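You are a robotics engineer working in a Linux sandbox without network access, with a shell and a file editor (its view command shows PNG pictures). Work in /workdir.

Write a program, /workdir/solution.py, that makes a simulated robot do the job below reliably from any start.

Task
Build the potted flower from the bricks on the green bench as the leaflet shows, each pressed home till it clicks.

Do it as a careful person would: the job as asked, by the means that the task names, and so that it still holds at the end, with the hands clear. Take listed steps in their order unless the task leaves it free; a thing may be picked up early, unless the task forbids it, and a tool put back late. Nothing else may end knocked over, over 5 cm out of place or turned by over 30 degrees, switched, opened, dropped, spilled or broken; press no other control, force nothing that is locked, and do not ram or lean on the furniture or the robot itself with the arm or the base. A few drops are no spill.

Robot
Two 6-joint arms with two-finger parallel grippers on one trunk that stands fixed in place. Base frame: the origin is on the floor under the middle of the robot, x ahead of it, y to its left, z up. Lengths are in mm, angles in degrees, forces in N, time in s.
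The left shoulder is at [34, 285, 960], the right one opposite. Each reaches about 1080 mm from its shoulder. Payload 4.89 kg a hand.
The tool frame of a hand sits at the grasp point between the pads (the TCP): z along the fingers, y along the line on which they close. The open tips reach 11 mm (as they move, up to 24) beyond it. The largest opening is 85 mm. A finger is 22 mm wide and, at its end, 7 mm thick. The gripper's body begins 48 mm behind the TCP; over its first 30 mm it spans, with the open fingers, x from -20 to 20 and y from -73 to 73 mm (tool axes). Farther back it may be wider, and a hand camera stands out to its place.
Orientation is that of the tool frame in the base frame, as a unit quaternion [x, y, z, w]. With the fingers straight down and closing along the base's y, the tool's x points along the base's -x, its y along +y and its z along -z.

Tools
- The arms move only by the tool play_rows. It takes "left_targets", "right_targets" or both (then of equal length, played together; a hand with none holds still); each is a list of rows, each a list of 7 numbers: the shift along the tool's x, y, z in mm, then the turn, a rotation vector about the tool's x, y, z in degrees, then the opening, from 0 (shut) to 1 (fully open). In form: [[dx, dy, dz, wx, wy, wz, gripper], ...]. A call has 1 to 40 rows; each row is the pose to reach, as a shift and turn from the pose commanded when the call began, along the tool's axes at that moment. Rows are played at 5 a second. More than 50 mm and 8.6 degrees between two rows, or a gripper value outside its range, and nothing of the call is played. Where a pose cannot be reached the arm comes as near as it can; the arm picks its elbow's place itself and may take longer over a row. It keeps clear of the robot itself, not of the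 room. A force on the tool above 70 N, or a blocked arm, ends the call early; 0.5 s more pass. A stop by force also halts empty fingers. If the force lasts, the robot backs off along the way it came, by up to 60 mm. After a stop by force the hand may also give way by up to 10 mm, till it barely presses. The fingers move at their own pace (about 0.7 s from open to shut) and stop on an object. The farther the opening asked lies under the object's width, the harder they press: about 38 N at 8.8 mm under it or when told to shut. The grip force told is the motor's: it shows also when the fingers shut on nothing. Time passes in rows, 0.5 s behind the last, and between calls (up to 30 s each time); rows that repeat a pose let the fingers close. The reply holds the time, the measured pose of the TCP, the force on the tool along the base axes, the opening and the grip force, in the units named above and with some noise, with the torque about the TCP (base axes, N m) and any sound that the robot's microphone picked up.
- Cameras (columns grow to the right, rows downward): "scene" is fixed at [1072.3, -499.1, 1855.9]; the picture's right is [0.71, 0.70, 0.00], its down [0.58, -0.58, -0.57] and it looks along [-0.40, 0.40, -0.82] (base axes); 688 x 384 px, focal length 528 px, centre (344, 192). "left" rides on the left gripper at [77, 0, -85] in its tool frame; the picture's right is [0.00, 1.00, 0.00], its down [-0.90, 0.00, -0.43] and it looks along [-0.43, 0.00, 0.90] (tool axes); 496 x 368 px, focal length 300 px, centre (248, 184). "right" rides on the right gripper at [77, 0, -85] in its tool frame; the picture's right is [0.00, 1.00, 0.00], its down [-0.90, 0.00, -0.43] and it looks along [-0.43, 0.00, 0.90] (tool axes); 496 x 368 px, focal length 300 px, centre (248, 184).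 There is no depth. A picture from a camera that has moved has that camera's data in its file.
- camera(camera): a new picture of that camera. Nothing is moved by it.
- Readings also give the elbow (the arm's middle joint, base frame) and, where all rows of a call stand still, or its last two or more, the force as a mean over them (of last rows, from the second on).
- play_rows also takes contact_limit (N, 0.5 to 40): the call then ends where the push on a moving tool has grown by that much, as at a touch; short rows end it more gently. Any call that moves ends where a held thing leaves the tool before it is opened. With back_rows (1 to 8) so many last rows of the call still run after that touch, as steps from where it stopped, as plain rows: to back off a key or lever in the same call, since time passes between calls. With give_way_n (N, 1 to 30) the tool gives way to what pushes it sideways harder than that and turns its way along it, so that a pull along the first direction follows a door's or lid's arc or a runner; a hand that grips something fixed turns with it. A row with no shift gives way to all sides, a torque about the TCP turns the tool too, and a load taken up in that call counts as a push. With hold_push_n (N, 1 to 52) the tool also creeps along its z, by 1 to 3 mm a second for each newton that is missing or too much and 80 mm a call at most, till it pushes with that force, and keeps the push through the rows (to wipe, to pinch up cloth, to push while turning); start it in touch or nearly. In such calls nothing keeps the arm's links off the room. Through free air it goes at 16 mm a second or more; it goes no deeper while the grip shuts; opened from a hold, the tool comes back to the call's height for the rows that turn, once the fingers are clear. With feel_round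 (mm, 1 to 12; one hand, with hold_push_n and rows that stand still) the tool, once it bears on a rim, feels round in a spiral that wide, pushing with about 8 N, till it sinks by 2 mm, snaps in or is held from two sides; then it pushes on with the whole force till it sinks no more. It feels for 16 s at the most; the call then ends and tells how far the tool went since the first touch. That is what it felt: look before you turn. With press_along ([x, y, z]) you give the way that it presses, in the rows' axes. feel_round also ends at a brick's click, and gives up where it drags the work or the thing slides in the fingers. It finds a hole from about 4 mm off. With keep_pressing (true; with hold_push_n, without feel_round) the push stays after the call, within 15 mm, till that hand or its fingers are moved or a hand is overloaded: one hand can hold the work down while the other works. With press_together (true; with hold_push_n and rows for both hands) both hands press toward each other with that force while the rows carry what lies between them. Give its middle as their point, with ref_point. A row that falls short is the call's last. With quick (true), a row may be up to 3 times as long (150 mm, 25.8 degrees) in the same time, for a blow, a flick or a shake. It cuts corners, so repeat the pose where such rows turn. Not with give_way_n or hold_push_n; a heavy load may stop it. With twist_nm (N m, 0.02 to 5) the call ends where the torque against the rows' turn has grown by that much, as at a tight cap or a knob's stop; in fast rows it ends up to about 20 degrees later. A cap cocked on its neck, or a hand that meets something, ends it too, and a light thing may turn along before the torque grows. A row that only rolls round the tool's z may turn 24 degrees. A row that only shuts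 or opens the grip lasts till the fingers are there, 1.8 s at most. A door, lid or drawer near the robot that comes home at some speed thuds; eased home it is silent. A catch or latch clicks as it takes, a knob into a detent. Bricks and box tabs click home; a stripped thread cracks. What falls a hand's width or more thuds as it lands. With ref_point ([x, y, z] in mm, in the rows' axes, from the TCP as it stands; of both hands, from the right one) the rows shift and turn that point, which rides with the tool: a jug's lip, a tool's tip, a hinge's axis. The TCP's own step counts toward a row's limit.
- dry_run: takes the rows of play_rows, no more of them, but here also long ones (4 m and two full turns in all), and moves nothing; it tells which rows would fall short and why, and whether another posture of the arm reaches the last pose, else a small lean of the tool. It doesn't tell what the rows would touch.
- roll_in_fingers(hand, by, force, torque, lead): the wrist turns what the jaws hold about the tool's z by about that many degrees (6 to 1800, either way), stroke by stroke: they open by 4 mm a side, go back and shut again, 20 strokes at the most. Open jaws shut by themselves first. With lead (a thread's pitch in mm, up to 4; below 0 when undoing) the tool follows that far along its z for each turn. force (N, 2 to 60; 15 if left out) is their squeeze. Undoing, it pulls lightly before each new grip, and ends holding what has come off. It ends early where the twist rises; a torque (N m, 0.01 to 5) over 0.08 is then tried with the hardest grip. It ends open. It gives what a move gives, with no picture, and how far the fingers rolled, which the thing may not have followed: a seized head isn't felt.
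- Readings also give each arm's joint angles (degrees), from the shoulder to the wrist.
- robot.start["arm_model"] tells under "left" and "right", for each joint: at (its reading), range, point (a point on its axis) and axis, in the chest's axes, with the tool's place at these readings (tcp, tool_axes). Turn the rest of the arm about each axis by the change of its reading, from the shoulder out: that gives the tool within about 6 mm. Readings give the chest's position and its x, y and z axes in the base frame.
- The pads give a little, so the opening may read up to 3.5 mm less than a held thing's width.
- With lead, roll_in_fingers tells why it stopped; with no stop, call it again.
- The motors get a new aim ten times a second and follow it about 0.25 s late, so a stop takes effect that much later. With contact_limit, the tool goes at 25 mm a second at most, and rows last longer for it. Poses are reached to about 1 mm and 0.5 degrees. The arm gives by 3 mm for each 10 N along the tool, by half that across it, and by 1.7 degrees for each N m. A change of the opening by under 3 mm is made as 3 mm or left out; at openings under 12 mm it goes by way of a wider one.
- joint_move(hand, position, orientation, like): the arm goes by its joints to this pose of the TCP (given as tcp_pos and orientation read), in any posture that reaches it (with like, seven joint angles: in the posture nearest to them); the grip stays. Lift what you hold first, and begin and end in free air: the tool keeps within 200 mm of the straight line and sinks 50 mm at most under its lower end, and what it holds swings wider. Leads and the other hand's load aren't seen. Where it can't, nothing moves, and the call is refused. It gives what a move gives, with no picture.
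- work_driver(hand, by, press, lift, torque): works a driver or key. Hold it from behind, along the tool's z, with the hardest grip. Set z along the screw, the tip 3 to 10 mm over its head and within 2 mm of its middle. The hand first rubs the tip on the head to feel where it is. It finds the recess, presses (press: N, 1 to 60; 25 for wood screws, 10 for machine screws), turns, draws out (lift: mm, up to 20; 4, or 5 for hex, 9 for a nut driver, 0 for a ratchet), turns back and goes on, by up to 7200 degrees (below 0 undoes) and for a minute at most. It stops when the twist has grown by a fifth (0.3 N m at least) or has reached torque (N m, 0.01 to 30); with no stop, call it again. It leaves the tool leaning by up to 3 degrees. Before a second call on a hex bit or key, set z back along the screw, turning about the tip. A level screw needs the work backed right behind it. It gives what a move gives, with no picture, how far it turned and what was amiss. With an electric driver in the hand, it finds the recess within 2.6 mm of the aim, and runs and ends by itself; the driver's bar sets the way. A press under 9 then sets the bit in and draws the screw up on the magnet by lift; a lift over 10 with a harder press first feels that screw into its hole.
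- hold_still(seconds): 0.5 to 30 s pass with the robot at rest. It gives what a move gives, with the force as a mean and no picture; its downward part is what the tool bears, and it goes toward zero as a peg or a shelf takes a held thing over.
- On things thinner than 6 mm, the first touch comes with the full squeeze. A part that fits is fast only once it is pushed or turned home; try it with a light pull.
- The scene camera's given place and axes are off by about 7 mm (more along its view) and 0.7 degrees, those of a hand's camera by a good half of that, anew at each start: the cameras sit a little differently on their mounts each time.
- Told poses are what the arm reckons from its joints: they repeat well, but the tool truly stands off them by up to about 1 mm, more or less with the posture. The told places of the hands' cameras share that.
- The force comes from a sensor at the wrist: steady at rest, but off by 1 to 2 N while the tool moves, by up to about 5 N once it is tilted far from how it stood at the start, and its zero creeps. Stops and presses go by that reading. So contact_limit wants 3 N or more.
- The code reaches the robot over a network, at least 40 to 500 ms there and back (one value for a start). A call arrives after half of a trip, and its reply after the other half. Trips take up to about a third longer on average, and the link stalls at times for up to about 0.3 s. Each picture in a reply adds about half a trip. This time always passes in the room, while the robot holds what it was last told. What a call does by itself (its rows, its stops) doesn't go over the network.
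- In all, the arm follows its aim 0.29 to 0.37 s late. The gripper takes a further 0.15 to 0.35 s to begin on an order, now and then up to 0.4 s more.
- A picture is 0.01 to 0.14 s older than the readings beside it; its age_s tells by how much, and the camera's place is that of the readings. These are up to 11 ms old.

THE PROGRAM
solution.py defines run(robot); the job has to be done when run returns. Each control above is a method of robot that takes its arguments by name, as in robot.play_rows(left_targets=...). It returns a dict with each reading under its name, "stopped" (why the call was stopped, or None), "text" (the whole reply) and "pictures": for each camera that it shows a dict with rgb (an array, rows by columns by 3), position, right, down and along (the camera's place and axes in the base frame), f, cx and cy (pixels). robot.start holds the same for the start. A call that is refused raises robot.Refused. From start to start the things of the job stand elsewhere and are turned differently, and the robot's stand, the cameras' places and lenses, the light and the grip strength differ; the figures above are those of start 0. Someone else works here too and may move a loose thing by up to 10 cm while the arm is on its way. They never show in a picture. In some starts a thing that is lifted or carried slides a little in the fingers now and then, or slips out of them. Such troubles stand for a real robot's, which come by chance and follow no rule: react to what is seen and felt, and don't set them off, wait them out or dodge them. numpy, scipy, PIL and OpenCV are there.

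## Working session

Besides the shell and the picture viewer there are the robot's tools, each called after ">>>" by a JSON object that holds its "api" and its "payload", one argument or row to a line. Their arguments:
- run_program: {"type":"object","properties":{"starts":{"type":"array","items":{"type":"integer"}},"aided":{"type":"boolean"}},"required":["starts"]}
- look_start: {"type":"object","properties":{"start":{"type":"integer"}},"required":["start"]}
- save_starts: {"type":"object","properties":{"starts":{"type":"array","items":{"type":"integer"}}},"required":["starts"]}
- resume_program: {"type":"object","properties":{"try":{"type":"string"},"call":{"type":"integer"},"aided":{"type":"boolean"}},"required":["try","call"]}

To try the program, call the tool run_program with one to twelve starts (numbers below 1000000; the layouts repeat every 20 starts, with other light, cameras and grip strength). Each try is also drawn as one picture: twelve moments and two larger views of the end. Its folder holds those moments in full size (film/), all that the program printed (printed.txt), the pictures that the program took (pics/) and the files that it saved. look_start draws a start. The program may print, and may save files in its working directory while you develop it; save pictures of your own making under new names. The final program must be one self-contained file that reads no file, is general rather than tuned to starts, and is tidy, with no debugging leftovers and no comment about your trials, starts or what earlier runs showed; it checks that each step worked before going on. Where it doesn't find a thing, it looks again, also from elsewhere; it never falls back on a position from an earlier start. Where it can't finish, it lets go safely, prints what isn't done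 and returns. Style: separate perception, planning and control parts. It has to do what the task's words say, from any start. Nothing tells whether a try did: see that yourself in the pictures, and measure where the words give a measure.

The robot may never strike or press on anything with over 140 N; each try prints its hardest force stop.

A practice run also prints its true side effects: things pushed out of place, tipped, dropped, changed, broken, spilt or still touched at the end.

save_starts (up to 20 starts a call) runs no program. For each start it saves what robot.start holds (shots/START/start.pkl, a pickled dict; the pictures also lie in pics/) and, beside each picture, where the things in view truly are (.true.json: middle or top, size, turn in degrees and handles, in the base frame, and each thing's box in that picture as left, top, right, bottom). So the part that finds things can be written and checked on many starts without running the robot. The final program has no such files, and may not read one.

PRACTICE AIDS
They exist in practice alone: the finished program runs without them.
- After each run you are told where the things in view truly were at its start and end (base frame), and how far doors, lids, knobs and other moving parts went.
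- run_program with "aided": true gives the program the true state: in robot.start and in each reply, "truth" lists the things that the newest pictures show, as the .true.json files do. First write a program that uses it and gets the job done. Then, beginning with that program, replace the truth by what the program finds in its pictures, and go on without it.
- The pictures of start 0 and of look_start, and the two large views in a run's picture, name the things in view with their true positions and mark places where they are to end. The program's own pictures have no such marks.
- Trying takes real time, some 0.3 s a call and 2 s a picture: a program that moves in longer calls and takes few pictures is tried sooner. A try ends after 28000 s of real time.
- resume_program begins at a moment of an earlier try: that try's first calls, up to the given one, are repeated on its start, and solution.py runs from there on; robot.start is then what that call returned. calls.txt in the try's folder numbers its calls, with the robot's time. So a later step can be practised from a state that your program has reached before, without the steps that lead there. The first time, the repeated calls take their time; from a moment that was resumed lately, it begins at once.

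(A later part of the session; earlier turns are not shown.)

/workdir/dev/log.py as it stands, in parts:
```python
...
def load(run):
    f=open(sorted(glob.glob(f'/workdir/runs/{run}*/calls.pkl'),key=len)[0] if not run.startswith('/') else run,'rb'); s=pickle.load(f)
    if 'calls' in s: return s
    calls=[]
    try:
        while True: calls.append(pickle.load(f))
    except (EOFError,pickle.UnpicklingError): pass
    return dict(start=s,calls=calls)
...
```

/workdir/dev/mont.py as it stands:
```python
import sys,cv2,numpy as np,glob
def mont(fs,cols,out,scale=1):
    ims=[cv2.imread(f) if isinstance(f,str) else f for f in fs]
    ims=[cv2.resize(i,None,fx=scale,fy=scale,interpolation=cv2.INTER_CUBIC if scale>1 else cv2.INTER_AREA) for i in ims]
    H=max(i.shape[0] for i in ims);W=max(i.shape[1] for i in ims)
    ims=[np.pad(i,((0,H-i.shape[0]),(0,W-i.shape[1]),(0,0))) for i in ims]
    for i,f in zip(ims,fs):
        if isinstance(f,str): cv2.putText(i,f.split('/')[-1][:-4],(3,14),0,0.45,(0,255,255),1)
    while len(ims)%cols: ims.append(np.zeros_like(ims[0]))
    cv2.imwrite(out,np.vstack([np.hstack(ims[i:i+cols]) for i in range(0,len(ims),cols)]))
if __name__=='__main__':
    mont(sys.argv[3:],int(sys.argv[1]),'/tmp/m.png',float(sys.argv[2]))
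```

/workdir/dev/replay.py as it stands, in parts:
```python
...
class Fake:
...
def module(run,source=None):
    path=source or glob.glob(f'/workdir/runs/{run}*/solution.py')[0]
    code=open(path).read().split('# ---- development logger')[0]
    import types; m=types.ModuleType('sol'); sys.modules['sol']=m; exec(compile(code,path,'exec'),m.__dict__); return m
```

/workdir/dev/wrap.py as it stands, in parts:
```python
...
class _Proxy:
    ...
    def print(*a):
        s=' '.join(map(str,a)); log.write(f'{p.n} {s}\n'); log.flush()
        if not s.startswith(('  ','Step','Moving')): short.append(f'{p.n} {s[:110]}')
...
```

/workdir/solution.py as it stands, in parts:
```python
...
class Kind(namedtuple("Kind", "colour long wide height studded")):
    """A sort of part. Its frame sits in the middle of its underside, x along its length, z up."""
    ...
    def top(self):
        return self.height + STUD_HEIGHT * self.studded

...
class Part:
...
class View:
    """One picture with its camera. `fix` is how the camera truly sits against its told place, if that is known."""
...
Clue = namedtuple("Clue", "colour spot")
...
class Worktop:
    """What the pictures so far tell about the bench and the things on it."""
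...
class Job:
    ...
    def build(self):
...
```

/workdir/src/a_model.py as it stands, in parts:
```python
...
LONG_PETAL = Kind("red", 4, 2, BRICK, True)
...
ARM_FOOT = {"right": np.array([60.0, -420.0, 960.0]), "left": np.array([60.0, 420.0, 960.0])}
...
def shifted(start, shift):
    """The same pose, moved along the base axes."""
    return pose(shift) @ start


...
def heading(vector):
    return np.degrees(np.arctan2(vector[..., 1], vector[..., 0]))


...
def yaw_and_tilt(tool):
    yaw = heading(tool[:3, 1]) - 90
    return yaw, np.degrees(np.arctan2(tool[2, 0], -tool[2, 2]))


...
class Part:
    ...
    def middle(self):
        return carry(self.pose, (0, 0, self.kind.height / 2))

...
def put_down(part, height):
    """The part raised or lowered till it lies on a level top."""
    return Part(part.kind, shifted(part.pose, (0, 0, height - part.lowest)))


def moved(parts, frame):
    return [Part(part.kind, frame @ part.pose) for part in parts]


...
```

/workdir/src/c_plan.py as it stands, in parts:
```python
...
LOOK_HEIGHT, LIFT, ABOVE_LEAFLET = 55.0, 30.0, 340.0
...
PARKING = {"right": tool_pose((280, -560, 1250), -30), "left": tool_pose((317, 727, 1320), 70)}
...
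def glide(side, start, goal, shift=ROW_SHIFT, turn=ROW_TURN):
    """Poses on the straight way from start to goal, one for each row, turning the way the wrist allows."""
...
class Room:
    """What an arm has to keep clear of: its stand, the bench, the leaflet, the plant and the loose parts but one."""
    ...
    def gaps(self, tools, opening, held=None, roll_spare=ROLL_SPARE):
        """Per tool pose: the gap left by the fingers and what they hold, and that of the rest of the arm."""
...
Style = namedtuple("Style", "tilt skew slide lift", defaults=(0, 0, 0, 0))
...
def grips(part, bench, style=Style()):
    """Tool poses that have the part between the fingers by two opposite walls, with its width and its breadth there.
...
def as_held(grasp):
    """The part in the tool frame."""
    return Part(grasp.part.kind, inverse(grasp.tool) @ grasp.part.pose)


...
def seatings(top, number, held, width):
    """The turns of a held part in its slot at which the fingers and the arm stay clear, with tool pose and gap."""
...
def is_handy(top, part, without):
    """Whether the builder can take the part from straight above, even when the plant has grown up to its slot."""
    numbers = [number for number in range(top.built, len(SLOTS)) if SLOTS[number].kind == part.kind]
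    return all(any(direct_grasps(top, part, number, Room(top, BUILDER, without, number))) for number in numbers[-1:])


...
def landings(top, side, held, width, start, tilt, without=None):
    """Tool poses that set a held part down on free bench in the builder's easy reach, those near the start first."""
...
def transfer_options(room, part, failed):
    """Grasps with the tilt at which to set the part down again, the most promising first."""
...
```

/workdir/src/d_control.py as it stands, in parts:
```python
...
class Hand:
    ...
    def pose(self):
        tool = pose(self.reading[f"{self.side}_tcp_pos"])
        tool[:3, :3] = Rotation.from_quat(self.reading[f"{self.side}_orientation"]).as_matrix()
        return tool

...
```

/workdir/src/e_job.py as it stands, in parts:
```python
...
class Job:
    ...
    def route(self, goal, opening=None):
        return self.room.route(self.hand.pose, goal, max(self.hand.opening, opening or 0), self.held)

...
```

View /tmp/m.png

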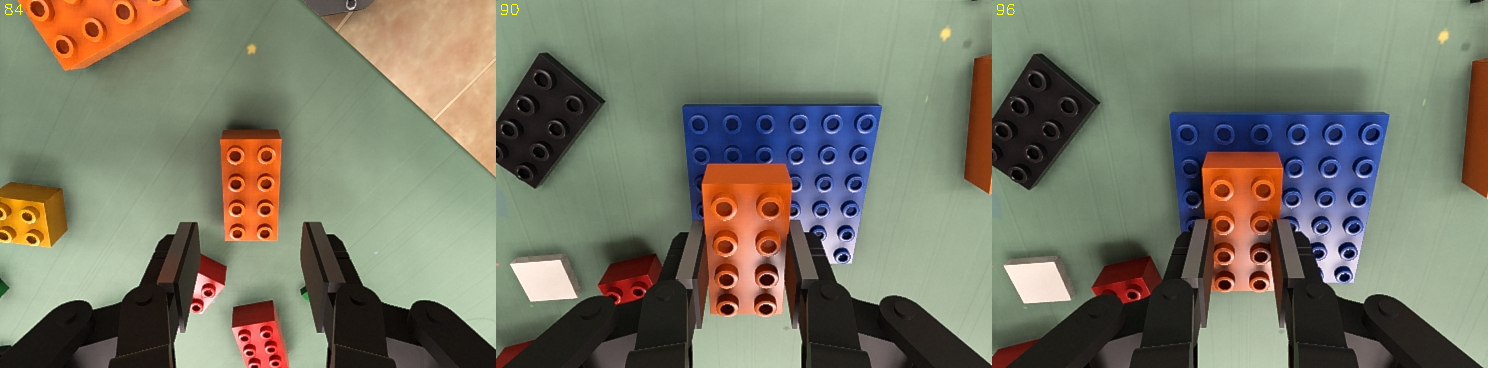

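```bash
cd /workdir; python3 dev/log.py 012_start5 300 326 | cut -c1-150; python3 dev/log.py 012_start2 185 208 | cut -c1-150;  python3 dev/log.py 012_start2 428 446 | cut -c1-150; python3 -c "
import sys; sys.path.insert(0,'dev')
from log import *
for run,rng in (('012_start5',range(298,330)),('012_start2',range(183,212))):
  L=load(run)
  for i in rng:
    c=L['calls'][i]; r=c[2]
    if c[0]=='camera': print(i,[(t['name'][:8],t['centre'],t['yaw'],t['tilt']) for t in r.get('truth',[]) if 'blue' in t['name'] or t['centre'][2]>(835 if '5' in run else 770)])
" | cut -c1-260
```

```text
300 t546 play r n10 g0  p[642.  -90.5 896.3] (-16, 0) F[ 0.1  0.6 -0.7] w31.5  
301 camera right
302 t548 play r n3 g0  p[642.4 -90.6 879.6] (-16, 0) F[0.5 0.7 0.1] w31.5  
303 t550 play r n4 g0 {'contact_limit': 5.0} p[642.  -91.6 871.2] (-15, 0) F[0.1 0.6 0. ] w31.5  
304 t551 play r n3 g0  p[642.4 -90.5 871.3] (-15, 0) F[0.  0.7 0.3] w31.5  
305 t552 play r n3 g0  p[641.8 -90.1 871.3] (-16, 0) F[ 0.2  0.5 -0.3] w31.5  
306 t554 play r n4 g0 {'contact_limit': 4} p[642.6 -90.4 869.9] (-16, 0) F[-0.2  0.7  0.9] w31.5  stopped in row 4 (right hand): the force on the tool
307 t555 play r n6 g0 {'hold_push_n': 8} p[642.4 -90.4 869.8] (-15, 0) F[-1.3  0.1  8.7] w31.5  
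308 t557 play r n6 g0 {'hold_push_n': 14} p[642.5 -90.3 869.8] (-15, 0) F[-2.2 -0.1 13.6] w31.5  
309 t559 play r n6 g0 {'hold_push_n': 21} p[642.3 -90.  869.5] (-15, 0) F[-4.4 -0.9 21.3] w31.5  
310 t561 play r n6 g0 {'hold_push_n': 1} p[641.8 -90.8 868.6] (-15, 0) F[0.3 0.6 2.6] w31.5  
311 t562 play r n3 g0  p[642.1 -90.1 883. ] (-15, 0) F[-0.3  0.5 -1.8] w31.5  
312 camera right
313 t565 play r n7 g0 {'contact_limit': 5.0} p[641.8 -91.2 869.7] (-15, 0) F[-0.2  0.7  1.1] w31.5  stopped in row 7 (right hand): the force on the to
314 t566 play r n3 g44  p[641.8 -91.1 869.7] (-15, 0) F[-0.1  0.7  0.3] w43.5  
315 t568 play r n5 g44  p[641.5 -91.1 897.2] (-16, 0) F[ 0.2  0.5 -0.7] w43.5  
316 t570 play r n3 g0  p[641.5 -91.1 897.2] (-16, 0) F[ 0.1  0.6 -0.3] w0.0  
317 t572 play r n7 g0 {'contact_limit': 5.0} p[641.6 -91.2 887.4] (-15, 0) F[0.3 0.6 0.8] w0.0  stopped in row 7 (right hand): the force on the tool c
318 t574 play r n6 g0 {'hold_push_n': 8} p[641.6 -91.2 887.4] (-15, 0) F[-1.6 -0.3  8.6] w0.0  
319 t576 play r n6 g0 {'hold_push_n': 14} p[641.7 -91.2 887.3] (-15, 0) F[-2.2 -0.9 13. ] w0.0  
320 t578 play r n6 g0 {'hold_push_n': 21} p[641.8 -91.1 887.3] (-15, 0) F[-4.3 -1.9 21.7] w0.0  
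321 t580 play r n6 g0 {'hold_push_n': 30} p[641.9 -91.  887.2] (-15, 0) F[-5.7 -2.4 29.7] w0.0  
322 t582 play r n6 g0 {'hold_push_n': 40} p[642.1 -90.9 887.1] (-15, 0) F[-8.  -3.3 38.6] w0.0  
323 t584 play r n6 g0 {'hold_push_n': 1} p[642.1 -91.  887.4] (-15, 0) F[0.  0.7 0.4] w0.0  
324 t585 hold r n1 g0 {'seconds': 1.0} p[642.1 -91.  887.4] (-15, 0) F[0.  0.5 0. ] w0.0  
325 t588 play r n9 g85  p[ 675.4   45.1 1019.3] (-53, 0) F[-0.5  0.  -0.3] w85.2  
185 t416 play r n4 g0 {'contact_limit': 5.0} p[612.5  75.3 801.7] (-262, 0) F[ 0.3  0.2 -0.2] w31.5  
186 t418 play r n3 g0  p[611.7  74.6 800.7] (-262, 0) F[0.5 0.  0.1] w31.5  
187 t419 play r n3 g0  p[612.5  75.1 801.8] (-262, 0) F[ 0.3 -0.2 -0.3] w31.5  
188 t421 play r n4 g0 {'contact_limit': 4} p[612.5  75.4 799.8] (-262, 0) F[ 0.5 -0.2  0.1] w31.5  stopped in row 4 (right hand): the force on the too
189 t423 play r n6 g0 {'hold_push_n': 8} p[612.8  75.5 799.6] (-262, 0) F[-1.2 -1.9  8.4] w31.5  
190 t425 play r n6 g0 {'hold_push_n': 14} p[612.8  75.6 799.6] (-262, 0) F[-0.4 -0.9 13.8] w31.5  
191 t427 play r n6 g0 {'hold_push_n': 21} p[613.   75.7 799.3] (-262, 0) F[-2.  -2.3 21.7] w31.5  
192 t429 play r n6 g0 {'hold_push_n': 30} p[613.   75.8 799.3] (-262, 0) F[-3.8 -3.6 30. ] w31.5  
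193 t431 play r n6 g0 {'hold_push_n': 1} p[612.5  75.1 798.9] (-262, 0) F[ 0.7  0.2 -0.6] w31.5  
194 t432 play r n3 g0  p[612.6  75.1 813.5] (-262, 0) F[ 0.4 -0.1 -1. ] w31.5  
195 camera right
196 t435 play r n7 g0 {'contact_limit': 5.0} p[611.7  75.6 798.7] (-262, 0) F[ 0.  -0.1  0.7] w31.5  stopped in row 7 (right hand): the force on the t
197 t437 play r n3 g44  p[611.7  75.6 798.7] (-262, 0) F[0.3 0.3 0.2] w43.5  
198 t438 play r n5 g44  p[612.1  74.6 826.9] (-262, 0) F[ 0.2  0.3 -0.5] w43.5  
199 t440 play r n3 g0  p[612.2  74.6 826.9] (-262, 0) F[ 0.2  0.  -0.4] w0.0  
200 t442 play r n7 g0 {'contact_limit': 5.0} p[612.3  74.7 816.4] (-262, 0) F[ 0.  -0.5  1. ] w0.0  stopped in row 7 (right hand): the force on the to
201 t444 play r n6 g0 {'hold_push_n': 8} p[612.8  74.8 816.2] (-262, 0) F[-1.7 -1.4  8.5] w0.0  
202 t446 play r n6 g0 {'hold_push_n': 14} p[612.9  74.8 815.7] (-262, 0) F[-0.9 -1.  13.9] w0.0  
203 t448 play r n6 g0 {'hold_push_n': 21} p[613.8  75.1 814.8] (-262, 0) F[ 0.7 -2.7 20.6] w0.0  
204 t450 play r n6 g0 {'hold_push_n': 30} p[613.9  75.1 813.1] (-262, 0) F[-3.7 -5.8 30.1] w0.0  
205 t452 play r n6 g0 {'hold_push_n': 40} p[613.7  75.1 812.9] (-262, 0) F[-6.4 -7.5 38.7] w0.0  
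206 t454 play r n6 g0 {'hold_push_n': 1} p[612.4  74.6 813.2] (-262, 0) F[ 0.4 -0.3  0.7] w0.0  
207 t456 play r n5 g0  p[611.9  75.4 850.2] (-262, 0) F[ 0.2 -0.2 -0.5] w0.0  
428 t856 play r n3 g44  p[658.3  80.3 885.3] (8, 0) F[0.2 0.2 0.1] w43.5  
429 t858 play r n6 g44  p[658.1  80.2 939.8] (8, 0) F[ 0.2  0.2 -0.9] w43.5  
430 camera right
431 t862 play r n11 g76  p[434.5 237.9 817.7] (-19, 0) F[ 0.5 -0.7 -0.3] w76.4  
432 camera right
433 t865 play r n5 g76  p[434.8 238.7 788.1] (-20, 0) F[0.1 0.3 0.2] w76.4  
434 t867 play r n9 g76 {'contact_limit': 5.0} p[434.5 238.3 763.8] (-20, 0) F[ 0.2 -0.3  0.6] w76.4  
435 t869 play r n3 g0  p[434.7 238.3 764.1] (-20, 0) F[ 0.6  0.  -0.2] w63.6  
436 t871 play r n5 g0  p[434.7 238.  793.8] (-20, 0) F[ 0.2 -0.1 -1. ] w63.6  
437 t873 hold r n1 g0 {'seconds': 1.0} p[434.7 238.  793.8] (-20, 0) F[ 0.2 -0.2 -1.1] w63.6  
438 t874 play r n5 g0  p[434.3 238.2 824.1] (-20, 0) F[ 0.4  0.  -1. ] w63.6  
439 t876 play r n3 g0  p[450.1 225.4 793.9] (-21, 0) F[ 0.6  0.7 -0.2] w63.6  
440 camera right
441 t880 play r n14 g0 {'contact_limit': 5.0} p[449.7 224.5 763.9] (-21, 0) F[-0.1  0.2  1.1] w63.6  stopped in row 13 (right hand): the force on the 
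442 t882 play r n3 g76  p[449.7 224.6 763.9] (-21, 0) F[ 0.1  0.1 -0.2] w76.4  
443 t884 play r n6 g76  p[449.7 224.2 819.1] (-21, 0) F[ 0.2 -0.4 -1. ] w76.4  
444 camera right
445 t889 play r n16 g44  p[450.1 225.1 824.4] (69, 0) F[ 0.2 -0.3 -0.6] w44.5  
301 [('blue bas', [642.0, -91.0, 745.0], 74.0, 0), ('red two-', [642.0, -91.0, 879.0], 164.0, 1)]
312 [('blue bas', [642.0, -90.0, 759.0], 75.0, 0), ('green tw', [642.0, -90.0, 843.0], -15.0, 0), ('red two-', [642.0, -90.0, 865.0], 165.0, 0)]
326 [('blue bas', [649.0, -91.0, 745.0], 74.0, 0), ('red two-', [642.0, -91.0, 852.0], 165.0, 0)]
328 [('blue bas', [649.0, -91.0, 745.0], 74.0, 0), ('red two-', [642.0, -91.0, 852.0], 165.0, 0)]
183 [('blue bas', [628.0, 77.0, 745.0], -82.0, 0), ('orange t', [612.0, 75.0, 808.0], -82.0, 1)]
195 [('blue bas', [628.0, 76.0, 760.0], -82.0, 0), ('orange t', [631.0, 61.0, 773.0], 8.0, 0), ('orange t', [613.0, 74.0, 795.0], -82.0, 1), ('orange t', [626.0, 92.0, 773.0], 8.0, 0)]
208 [('blue bas', [627.0, 77.0, 745.0], -82.0, 0), ('orange t', [611.0, 74.0, 778.0], -82.0, 2)]
210 [('blue bas', [627.0, 77.0, 745.0], -82.0, 0), ('orange t', [611.0, 74.0, 778.0], -82.0, 2)]
```

```bash
cd /workdir; cat > dev/state.py <<'E'
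"""state.py RUN STOP... : replays a run with its own source and pickles the worktop at those calls to /tmp/st_RUN_STOP.pkl"""
import sys,os; sys.path.insert(0,'/workdir/dev')
from replay import *
def dump(job,path):
    t=job.top; P=lambda p:(tuple(p.kind),p.pose)
    d={k:v for k,v in t.__dict__.items() if k not in('loose','fresh','clues')}
    d.update(loose=[P(p) for p in t.loose],clues=[tuple(c) for c in t.clues])
    pickle.dump(dict(top=d,held=job.held and P(job.held),width=job.held_width,hand=job.hand.pose,side=job.hand.side,opening=job.hand.opening,fix=job.hands['right'].camera_fix,failed=job.failed_grasps),open(path,'wb'))
if __name__=='__main__':
    run=sys.argv[1]; stops=sorted(map(int,sys.argv[2:])); L=load(run); m=module(run,f'/workdir/runs/{run}/solution.py'); m.print=lambda *a:None
    class F(Fake):
        def __getattr__(s,n):
            if s.i in stops: dump(job,f'/tmp/st_{run}_{s.i}.pkl')
            return Fake.__getattr__(s,n)
    job=m.Job(F(L,stops[-1]))
    try: job.build()
    except Diverged as e: print(e)
E
cat >> dev/common.py <<'E'
def state(run,i):
    d=pickle.load(open(f'/tmp/st_{run}_{i}.pkl','rb')); top=Worktop(); top.__dict__.update(d['top']); P=lambda p:Part(Kind(*p[0]),p[1])
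    top.loose=[P(p) for p in top.loose]; top.clues=[Clue(*c) for c in top.clues]; d['held']=d['held'] and P(d['held']); return top,d
def view_of(L,i,fix=None):
    j=i; side=L['calls'][i][1]['camera']
    while L['calls'][j][0]=='camera': j-=1
    return View(L['calls'][i][2]['pictures'][side],fix,L['calls'][j][2][side+'_width'])
E
(python3 dev/state.py 012_start13 35 93 373 & python3 dev/state.py 012_start2 431 437 465 489; wait); python3 -c "
import sys; sys.path.insert(0,'dev')
from log import *
L=load('012_start1')
print([(i,c[2]['heard'],c[2]['right_width'],c[1].get('hold_push_n')) for i,c in enumerate(L['calls']) if c[2].get('heard') and i<345])
"; python3 dev/log.py 012_start1 146 170 | cut -c1-120
```

```text
end at 373
end at 489
[(132, 'click', 31.7, 21), (165, 'click', 0.0, 21), (213, 'click', 0.0, 21), (235, 'click', 63.7, 30), (269, 'click', 0.0, 21), (302, 'click', 0.0, 21), (333, 'click', 0.0, 14)]
146 t368 play r n3 g0  p[605.9  -9.6 796.2] (-269, 0) F[0.4 0.3 0. ] w63.7  
147 t370 play r n8 g0 {'contact_limit': 5.0} p[605.9  -8.9 776.9] (-269, 1) F[0.3 0.2 0.6] w63.7  
148 t372 play r n3 g0  p[606.  -10.2 776.8] (-269, 0) F[ 0.5  0.5 -0.3] w63.7  
149 t374 play r n3 g0  p[606.5 -10.9 776.7] (-269, 0) F[ 0.3  0.4 -0.3] w63.7  
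150 t375 play r n4 g0 {'contact_limit': 4} p[606.6 -10.7 775.4] (-269, 0) F[0.  0.7 1.1] w63.7  stopped in row 4 (right 
151 t377 play r n6 g0 {'hold_push_n': 8} p[606.9 -10.8 775.2] (-269, 0) F[-1.  -1.2  9.3] w63.7  
152 t379 play r n6 g0 {'hold_push_n': 14} p[607.2 -10.4 773.5] (-269, 0) F[-3.1 -1.6 13.5] w63.7  
153 t382 play r n6 g0 {'hold_push_n': 21} p[607.  -10.6 771.9] (-269, 0) F[-3.  -1.  19.8] w63.7  
154 t384 play r n6 g0 {'hold_push_n': 30} p[607.  -10.2 768.5] (-269, 0) F[-4.5 -2.5 29.2] w63.7  
155 t386 play r n6 g0 {'hold_push_n': 1} p[606.7 -10.4 768.7] (-269, 0) F[0.7 0.1 0.7] w63.7  
156 t387 play r n3 g0  p[606.6 -10.7 782.9] (-269, 0) F[ 0.3 -0.1 -1.1] w63.7  
157 camera right
158 t390 play r n7 g0 {'contact_limit': 5.0} p[606.8 -10.5 768.8] (-269, 0) F[-0.4 -0.4  3.5] w63.7  
159 t392 play r n3 g76  p[606.7 -10.5 767.5] (-269, 0) F[0.6 0.2 0.3] w75.6  
160 t394 play r n5 g76  p[605.8 -10.1 808. ] (-269, 1) F[ 0.4  0.4 -0.4] w75.6  
161 t397 play r n3 g0  p[605.8 -10.1 807.9] (-269, 1) F[ 0.6  0.5 -0.3] w0.0  
162 t399 play r n7 g0 {'contact_limit': 5.0} p[606.6 -10.4 794.1] (-269, 0) F[ 0.3 -0.1  1.1] w0.0  stopped in row 7 (ri
163 t401 play r n6 g0 {'hold_push_n': 8} p[606.7 -10.4 794. ] (-269, 0) F[-2.2 -1.7  9.3] w0.0  
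164 t404 play r n6 g0 {'hold_push_n': 14} p[606.8 -10.2 794. ] (-269, 0) F[-2.7 -1.8 13.5] w0.0  
165 t406 play r n6 g0 {'hold_push_n': 21} p[606.8 -10.3 793.6] (-269, 0) F[-3.2 -1.3 21.9] w0.0 click 
166 t408 play r n6 g0 {'hold_push_n': 30} p[606.9 -10.2 793.3] (-269, 0) F[-5.4 -2.8 30.7] w0.0  
167 t410 play r n6 g0 {'hold_push_n': 40} p[607.1 -10.2 793.3] (-269, 0) F[-7.7 -4.  39.6] w0.0  
168 t412 play r n6 g0 {'hold_push_n': 1} p[606.3 -11.3 793.7] (-269, 0) F[0.  0.  0.6] w0.0  
169 t414 play r n5 g0  p[606.2  -9.6 825.8] (-269, 0) F[ 0.   0.1 -0.7] w0.0  
```

View /workdir/runs/012_start13/film/11_775s.png

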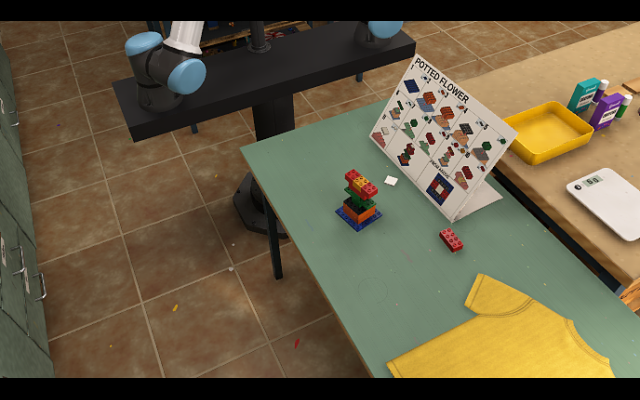

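```bash
cd /workdir; cat > /tmp/t1.py <<'E'
import sys; sys.path.insert(0,'/workdir/dev')
from common import *
for at in (93,373):
    top,d=state('012_start13',at)
    print(at,top.leaflet[:3,3],heading(top.leaflet[:3,0]),top.leaflet_margin,top.built)
    part=[p for p in top.loose if p.kind==LONG_PETAL and p.middle[0]>950][0]; print(part.middle,heading(part.pose[:3,0]))
    for side in ARM_FOOT:
        room=Room(top,side,part)
        for tilt in (0,15,25,35,45,55,70,-15,-30,-45,-52):
            out=[]
            for skew in (0,-12,12,-24,24):
                best=None
                for slide in (0,-16,16):
                    for tool,w,b in grips(part,top.height,Style(tilt,skew,slide)):
                        op=min(85,b+12); st=np.array([shifted(tool,(0,0,h)) for h in (0,20,55)])
                        f,a=room.gaps(st,op)
                        if a.min()>-np.inf and b<79 and (best is None or min(f.min(),a.min()-4)>min(best[0],best[1]-4)): best=(round(f.min()),round(a.min()),round(yaw_and_tilt(tool)[0]),slide)
                out.append(best)
            if any(out): print(side,tilt,out)
top,d=state('012_start2',437)
print(d['hand'][:3,3],yaw_and_tilt(d['hand']),top.built,top.leaflet[:3,3])
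room=Room(top)
for turn,tool,gap in seatings(top,top.built,d['held'],d['width']):
    g=shifted(tool,(0,0,LIFT)); print(yaw_and_tilt(tool),gap,room.gap([d['hand'],g],d['opening'],d['held'],0),room.route(d['hand'],g,d['opening'],d['held']) is not None)
    for h in (0,50,140,290):
        a,b=shifted(d['hand'],(0,0,g[2,3]-d['hand'][2,3]+h)),shifted(g,(0,0,h)); print(h,room.gap(glide('right',d['hand'],a),64,d['held'],0).round(),room.gap(glide('right',a,b),64,d['held'],0).round())
E
python3 /tmp/t1.py
```

```text
93 [774.   157.   739.16] 3.3999999999999995 [20.  7. 10.] 0
[975.41 120.48 748.76] -2.1986301125054575
right -45 [None, None, (8, 3, 10, -16), None, (7, 7, 22, -16)]
right -52 [None, None, (8, -10, 10, -16), None, (10, -10, 22, 16)]
left 15 [None, None, (9, -49, -170, 16), (5, -50, -206, 16), (7, -41, -158, 16)]
left 25 [None, None, (27, -45, -260, 0), (7, -53, -206, -16), (7, -37, -158, 16)]
left 35 [None, None, (24, -54, -260, 0), (5, -52, -206, -16), (9, -40, -158, 0)]
left 45 [None, None, (19, -51, -260, 0), (0, -78, -206, 0), (10, -46, -158, -16)]
left 55 [None, None, (10, -62, -170, -16), None, (7, -52, -158, 16)]
left 70 [None, None, None, None, (7, -54, -158, 0)]
left -15 [(12, -53, -2, -16), (9, -52, -14, 0), (9, -49, 10, -16), (5, -50, -26, -16), (7, -41, 22, -16)]
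left -30 [(14, -52, -2, 16), (9, -50, -14, 16), (26, -53, -80, 0), (6, -52, -26, 16), (8, -39, 22, -16)]
left -45 [(14, -80, -2, 16), (6, -80, -14, 0), (19, -51, -80, 0), (0, -78, -26, 0), (10, -46, 22, 16)]
left -52 [(14, -102, -2, 16), (3, -106, -14, -16), (9, -64, 10, 0), (-3, -106, -26, -16), (10, -52, 22, 16)]
373 [774.   157.   739.16] 3.3999999999999995 [20.  7. 10.] 13Traceback (most recent call last):
  File "/tmp/t1.py", line 6, in <module>
    part=[p for p in top.loose if p.kind==LONG_PETAL and p.middle[0]>950][0]; print(part.middle,heading(part.pose[:3,0]))
         ~~~~~~~~~~~~~~~~~~~~~~~~~~~~~~~~~~~~~~~~~~~~~~~~~~~~~~~~~~~~~~~~^^^
IndexError: list index out of range
```

```bash
cd /workdir; cat > /tmp/t1.py <<'E'
import sys; sys.path.insert(0,'/workdir/dev')
from common import *
top,d=state('012_start13',93)
part=[p for p in top.loose if p.kind==LONG_PETAL and p.middle[0]>950][0]
room=Room(top,'right',part)
for cost,g,tilt in transfer_options(room,part,[])[:8]:
    held=as_held(g); n=h=r=0
    for tool in islice(landings(top,'right',held,g.width,g.tool,tilt,part),36):
        n+=1; landed=put_down(moved([held],tool)[0],top.height); h+=is_handy(top,landed,part); r+=room.route(shifted(g.tool,(0,0,LIFT)),shifted(tool,(0,0,LIFT)),g.width,held) is not None
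    print(round(cost,1),g.style,tilt,n,h,r)
top,d=state('012_start2',437)
print(d['hand'][:3,3],yaw_and_tilt(d['hand']),top.built,top.leaflet[:3,3])
room=Room(top)
for turn,tool,gap in seatings(top,top.built,d['held'],d['width']):
    g=shifted(tool,(0,0,LIFT)); print(yaw_and_tilt(tool),gap,room.gap([d['hand'],g],d['opening'],d['held'],0),room.route(d['hand'],g,d['opening'],d['held']) is not None)
    for h in (0,50,140,290):
        a,b=shifted(d['hand'],(0,0,g[2,3]-d['hand'][2,3]+h)),shifted(g,(0,0,h)); print(h,room.gap(glide('right',d['hand'],a),64,d['held'],0).round(),room.gap(glide('right',a,b),64,d['held'],0).round())
E
python3 /tmp/t1.py
```

```text
10.3 Style(tilt=-45, skew=24, slide=0, lift=0) -44.99921789126455 0 0 0
12.3 Style(tilt=-45, skew=24, slide=-16, lift=0) -44.99921789126455 0 0 0
[434.7 238.  793.8] (np.float64(-19.923033196794947), np.float64(0.0)) 13 [760.   320.   739.66]
(np.float64(-82.11778915609688), np.float64(0.002297616953366223)) 30.0 [ 9.71 25.8 ] False
0 [ 6.  1. -2. -3. -3.] [ 2. 13. 23. 30. 30. 30. 30. 26. 26. 26.]
50 [ 6.  1. -2. -3. -2. -1.] [ 4. 13. 22. 30. 30. 30. 30. 30. 30. 30.]
140 [ 6.  0. -2. -2. -1.  0.  1.  1.] [ 6. 14. 23. 30. 30. 30. 30. 30. 30. 30.]
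290 [  6.   0.  -2.  -3.  -1.   0.   1.   1.  -0.  -2.   0. -inf] [-inf  23.  30.  30.  30.  30.  30.  30.  30.  30.]
(np.float64(-262.1177891560969), np.float64(0.002297616953366223)) 30.0 [ 9.71 25.8 ] False
0 [ 6.  1. -2. -3. -3.] [ 0.  6. 12. 17. 23. 29. 30. 30. 30. 30. 30. 27. 26. 26. 26. 26. 26.]
50 [ 6.  1. -2. -3. -2. -1.] [ 2.  7. 12. 17. 23. 28. 30. 30. 30. 30. 30. 30. 30. 30. 30. 30. 30.]
140 [ 6.  0. -2. -2. -1.  0.  1.  1.] [ 4.  9. 13. 18. 23. 28. 30. 30. 30. 30. 30. 30. 30. 30. 30. 30. 30.]
290 [  6.   0.  -2.  -3.  -1.   0.   1.   1.  -0.  -2.   0. -inf] [-inf  18.  22.  27.  30.  30.  30.  30.  30.  30.  30.  30.  30.  30.  30.  30.  30.]
```

```bash
cd /workdir; python3 dev/log.py 012_start19 300 314 | cut -c1-170; python3 dev/log.py 012_start19 330 340 | cut -c1-170; python3 dev/log.py 012_start19 446 456 | cut -c1-170; python3 dev/state.py 012_start19 336 452; cat > /tmp/t1.py <<'E'
import sys; sys.path.insert(0,'/workdir/dev')
from common import *
for at in (336,452):
    top,d=state('012_start19',at)
    print(d['hand'][:3,3],yaw_and_tilt(d['hand']),top.built,top.leaflet[:3,3],top.leaflet_margin,d['side'],d['held'])
    room=Room(top,d['side']); print(room.gaps([d['hand'],PARKING[d['side']]],85,None,0))
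    for h in (0,50,140,290): print(h,room.gap(glide(d['side'],shifted(d['hand'],(0,0,h)),PARKING[d['side']]),85,None,0).round())
E
python3 /tmp/t1.py
```

```text
300 camera right
301 t739 play r n11 g0  p[674.7 120.3 929.8] (71, 0) F[0.  0.7 0.7] w31.6  
302 camera right
303 t742 play r n7 g0  p[ 749.5   45.1 1019. ] (64, 0) F[-0.1 -0.1  1.1] w31.6  
304 camera right
305 t747 play r n11 g0  p[ 751.    44.8 1019.4] (-236, 0) F[-0.6 -0.6  0.3] w31.6  
306 camera right
307 t754 play r n21 g0  p[523.6 106.4 817.4] (-10, 0) F[ 0.9 -2.  17. ] w31.6  
308 t756 hold r n1 g0 {'seconds': 1.0} p[523.6 106.4 817.4] (-10, 0) F[ 0.7 -2.4 17.2] w31.6  
309 t758 play r n5 g0  p[521.9 105.9 838.9] (-10, 0) F[ 0.8 -0.3 -0.3] w31.6  
310 t760 hold r n1 g0 {'seconds': 1.0} p[521.9 105.9 838.9] (-10, 0) F[ 0.8 -0.3 -0.1] w31.6  
311 t762 play r n5 g0  p[521.9 106.3 869.4] (-10, 0) F[-0.4  0.5  0.5] w31.6  
312 t764 play r n8 g0  p[675.2  89.  801.4] (-19, 0) F[-0.7  0.2  0.7] w31.6  
313 camera right
330 t798 play r n12 g85  p[ 525.1  269.9 1019.4] (86, 0) F[-0.2 -0.1  0.6] w85.2  
331 camera right
332 t802 play r n11 g85  p[ 525.   269.9 1019.4] (-214, 0) F[ 0.6 -0.3  0.2] w85.2  
333 camera right
334 t808 play r n18 g85  p[ 374.8  195.2 1019.7] (-267, 0) F[-0.5  0.   0.7] w85.2  
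335 camera right
336 t810 hold r n1 g0 {'seconds': 1.0} p[ 374.8  195.1 1019.8] (-267, 0) F[-0.3 -0.1  0.7] w85.2  
337 t814 play r n14 g85  p[ 524.5  270.2 1019.1] (86, 0) F[-0.3 -0.2  1.2] w85.2  
338 camera right
339 t818 play r n11 g85  p[ 525.1  270.  1019.1] (-214, 0) F[-0.7 -0.8  0.5] w85.2  
446 t1105 play r n10 g85  p[ 449.8  119.8 1018.9] (-216, 0) F[-0.4  0.4  1. ] w85.2  
447 camera right
448 t1109 play r n7 g85  p[374.7 195.  929.3] (-207, 0) F[0.1 0.1 0.9] w85.2  
449 camera right
450 t1116 play r n26 g85  p[ 492.1  245.5 1006.2] (0, 0) F[ 0.  -0.5  0.6] w85.2  
451 t1118 play r n7 g85  p[ 524.5  269.6 1019.8] (-34, 0) F[-0.2  0.3  0.8] w85.2  
452 camera right
453 t1121 hold r n1 g0 {'seconds': 1.0} p[ 524.5  269.5 1019.9] (-34, 0) F[-0.2  0.2  0.9] w85.2  
end at 452
[ 374.8  195.2 1019.7] (np.float64(-267.2451523310926), np.float64(-0.16198764813001257)) 0 [631.   318.   739.46] [20.  7. 10.] right None
(array([30., 30.]), array([30.  , 21.14]))
0 [ 30.  30.  30.  30.  30.  30.  30.  30.  30.  30.  30.  30.  30.  30.  30.  30.  30.  30.  30.  30.  30.  17.  -0.  -9. -10.  -4.  10.  21.]
50 [30. 30. 30. 30. 30. 30. 30. 30. 30. 30. 30. 30. 30. 30. 30. 30. 30. 30. 30. 30. 30. 18.  2. -7. -9. -3. 10. 21.]
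140 [30. 30. 30. 30. 30. 30. 30. 30. 30. 30. 30. 30. 30. 30. 30. 30. 30. 30. 30. 30. 30. 21.  5. -4. -6. -2. 11. 21.]
290 [-inf  25.  30.  30.  30.  30.  30.  30.  30.  30.  30.  30.  30.  30.  30.  30.  30.  30.  30.  30.  30.  27.  11.   1.  -2.   1.  12.  21.]
[ 524.5  269.6 1019.8] (np.float64(-33.826467299033325), np.float64(0.03332850913421655)) 0 [631.   318.   739.46] [20.  7. 10.] right None
(array([30., 30.]), array([30.  , 21.14]))
0 [30. 24. 28. 30. 30. 30. 30. 30. 30. 30. 30. 30. 30. 30. 30. 30. 30. 30. 30. 19.  4. -0.  8. 21.]
50 [30. 25. 28. 30. 30. 30. 30. 30. 30. 30. 30. 30. 30. 30. 30. 30. 30. 30. 30. 21.  5.  1.  9. 21.]
140 [-inf  30.  29.  30.  30.  30.  30.  30.  30.  30.  30.  30.  30.  30.  30.  30.  30.  30.  27.   9.   2.   9.  21.]
290 [-inf -inf -inf -inf  30.  30.  30.  30.  30.  30.  30.  30.  30.  30.  30.  30.  30.  30.  30.  13.   5.  10.  21.]
```

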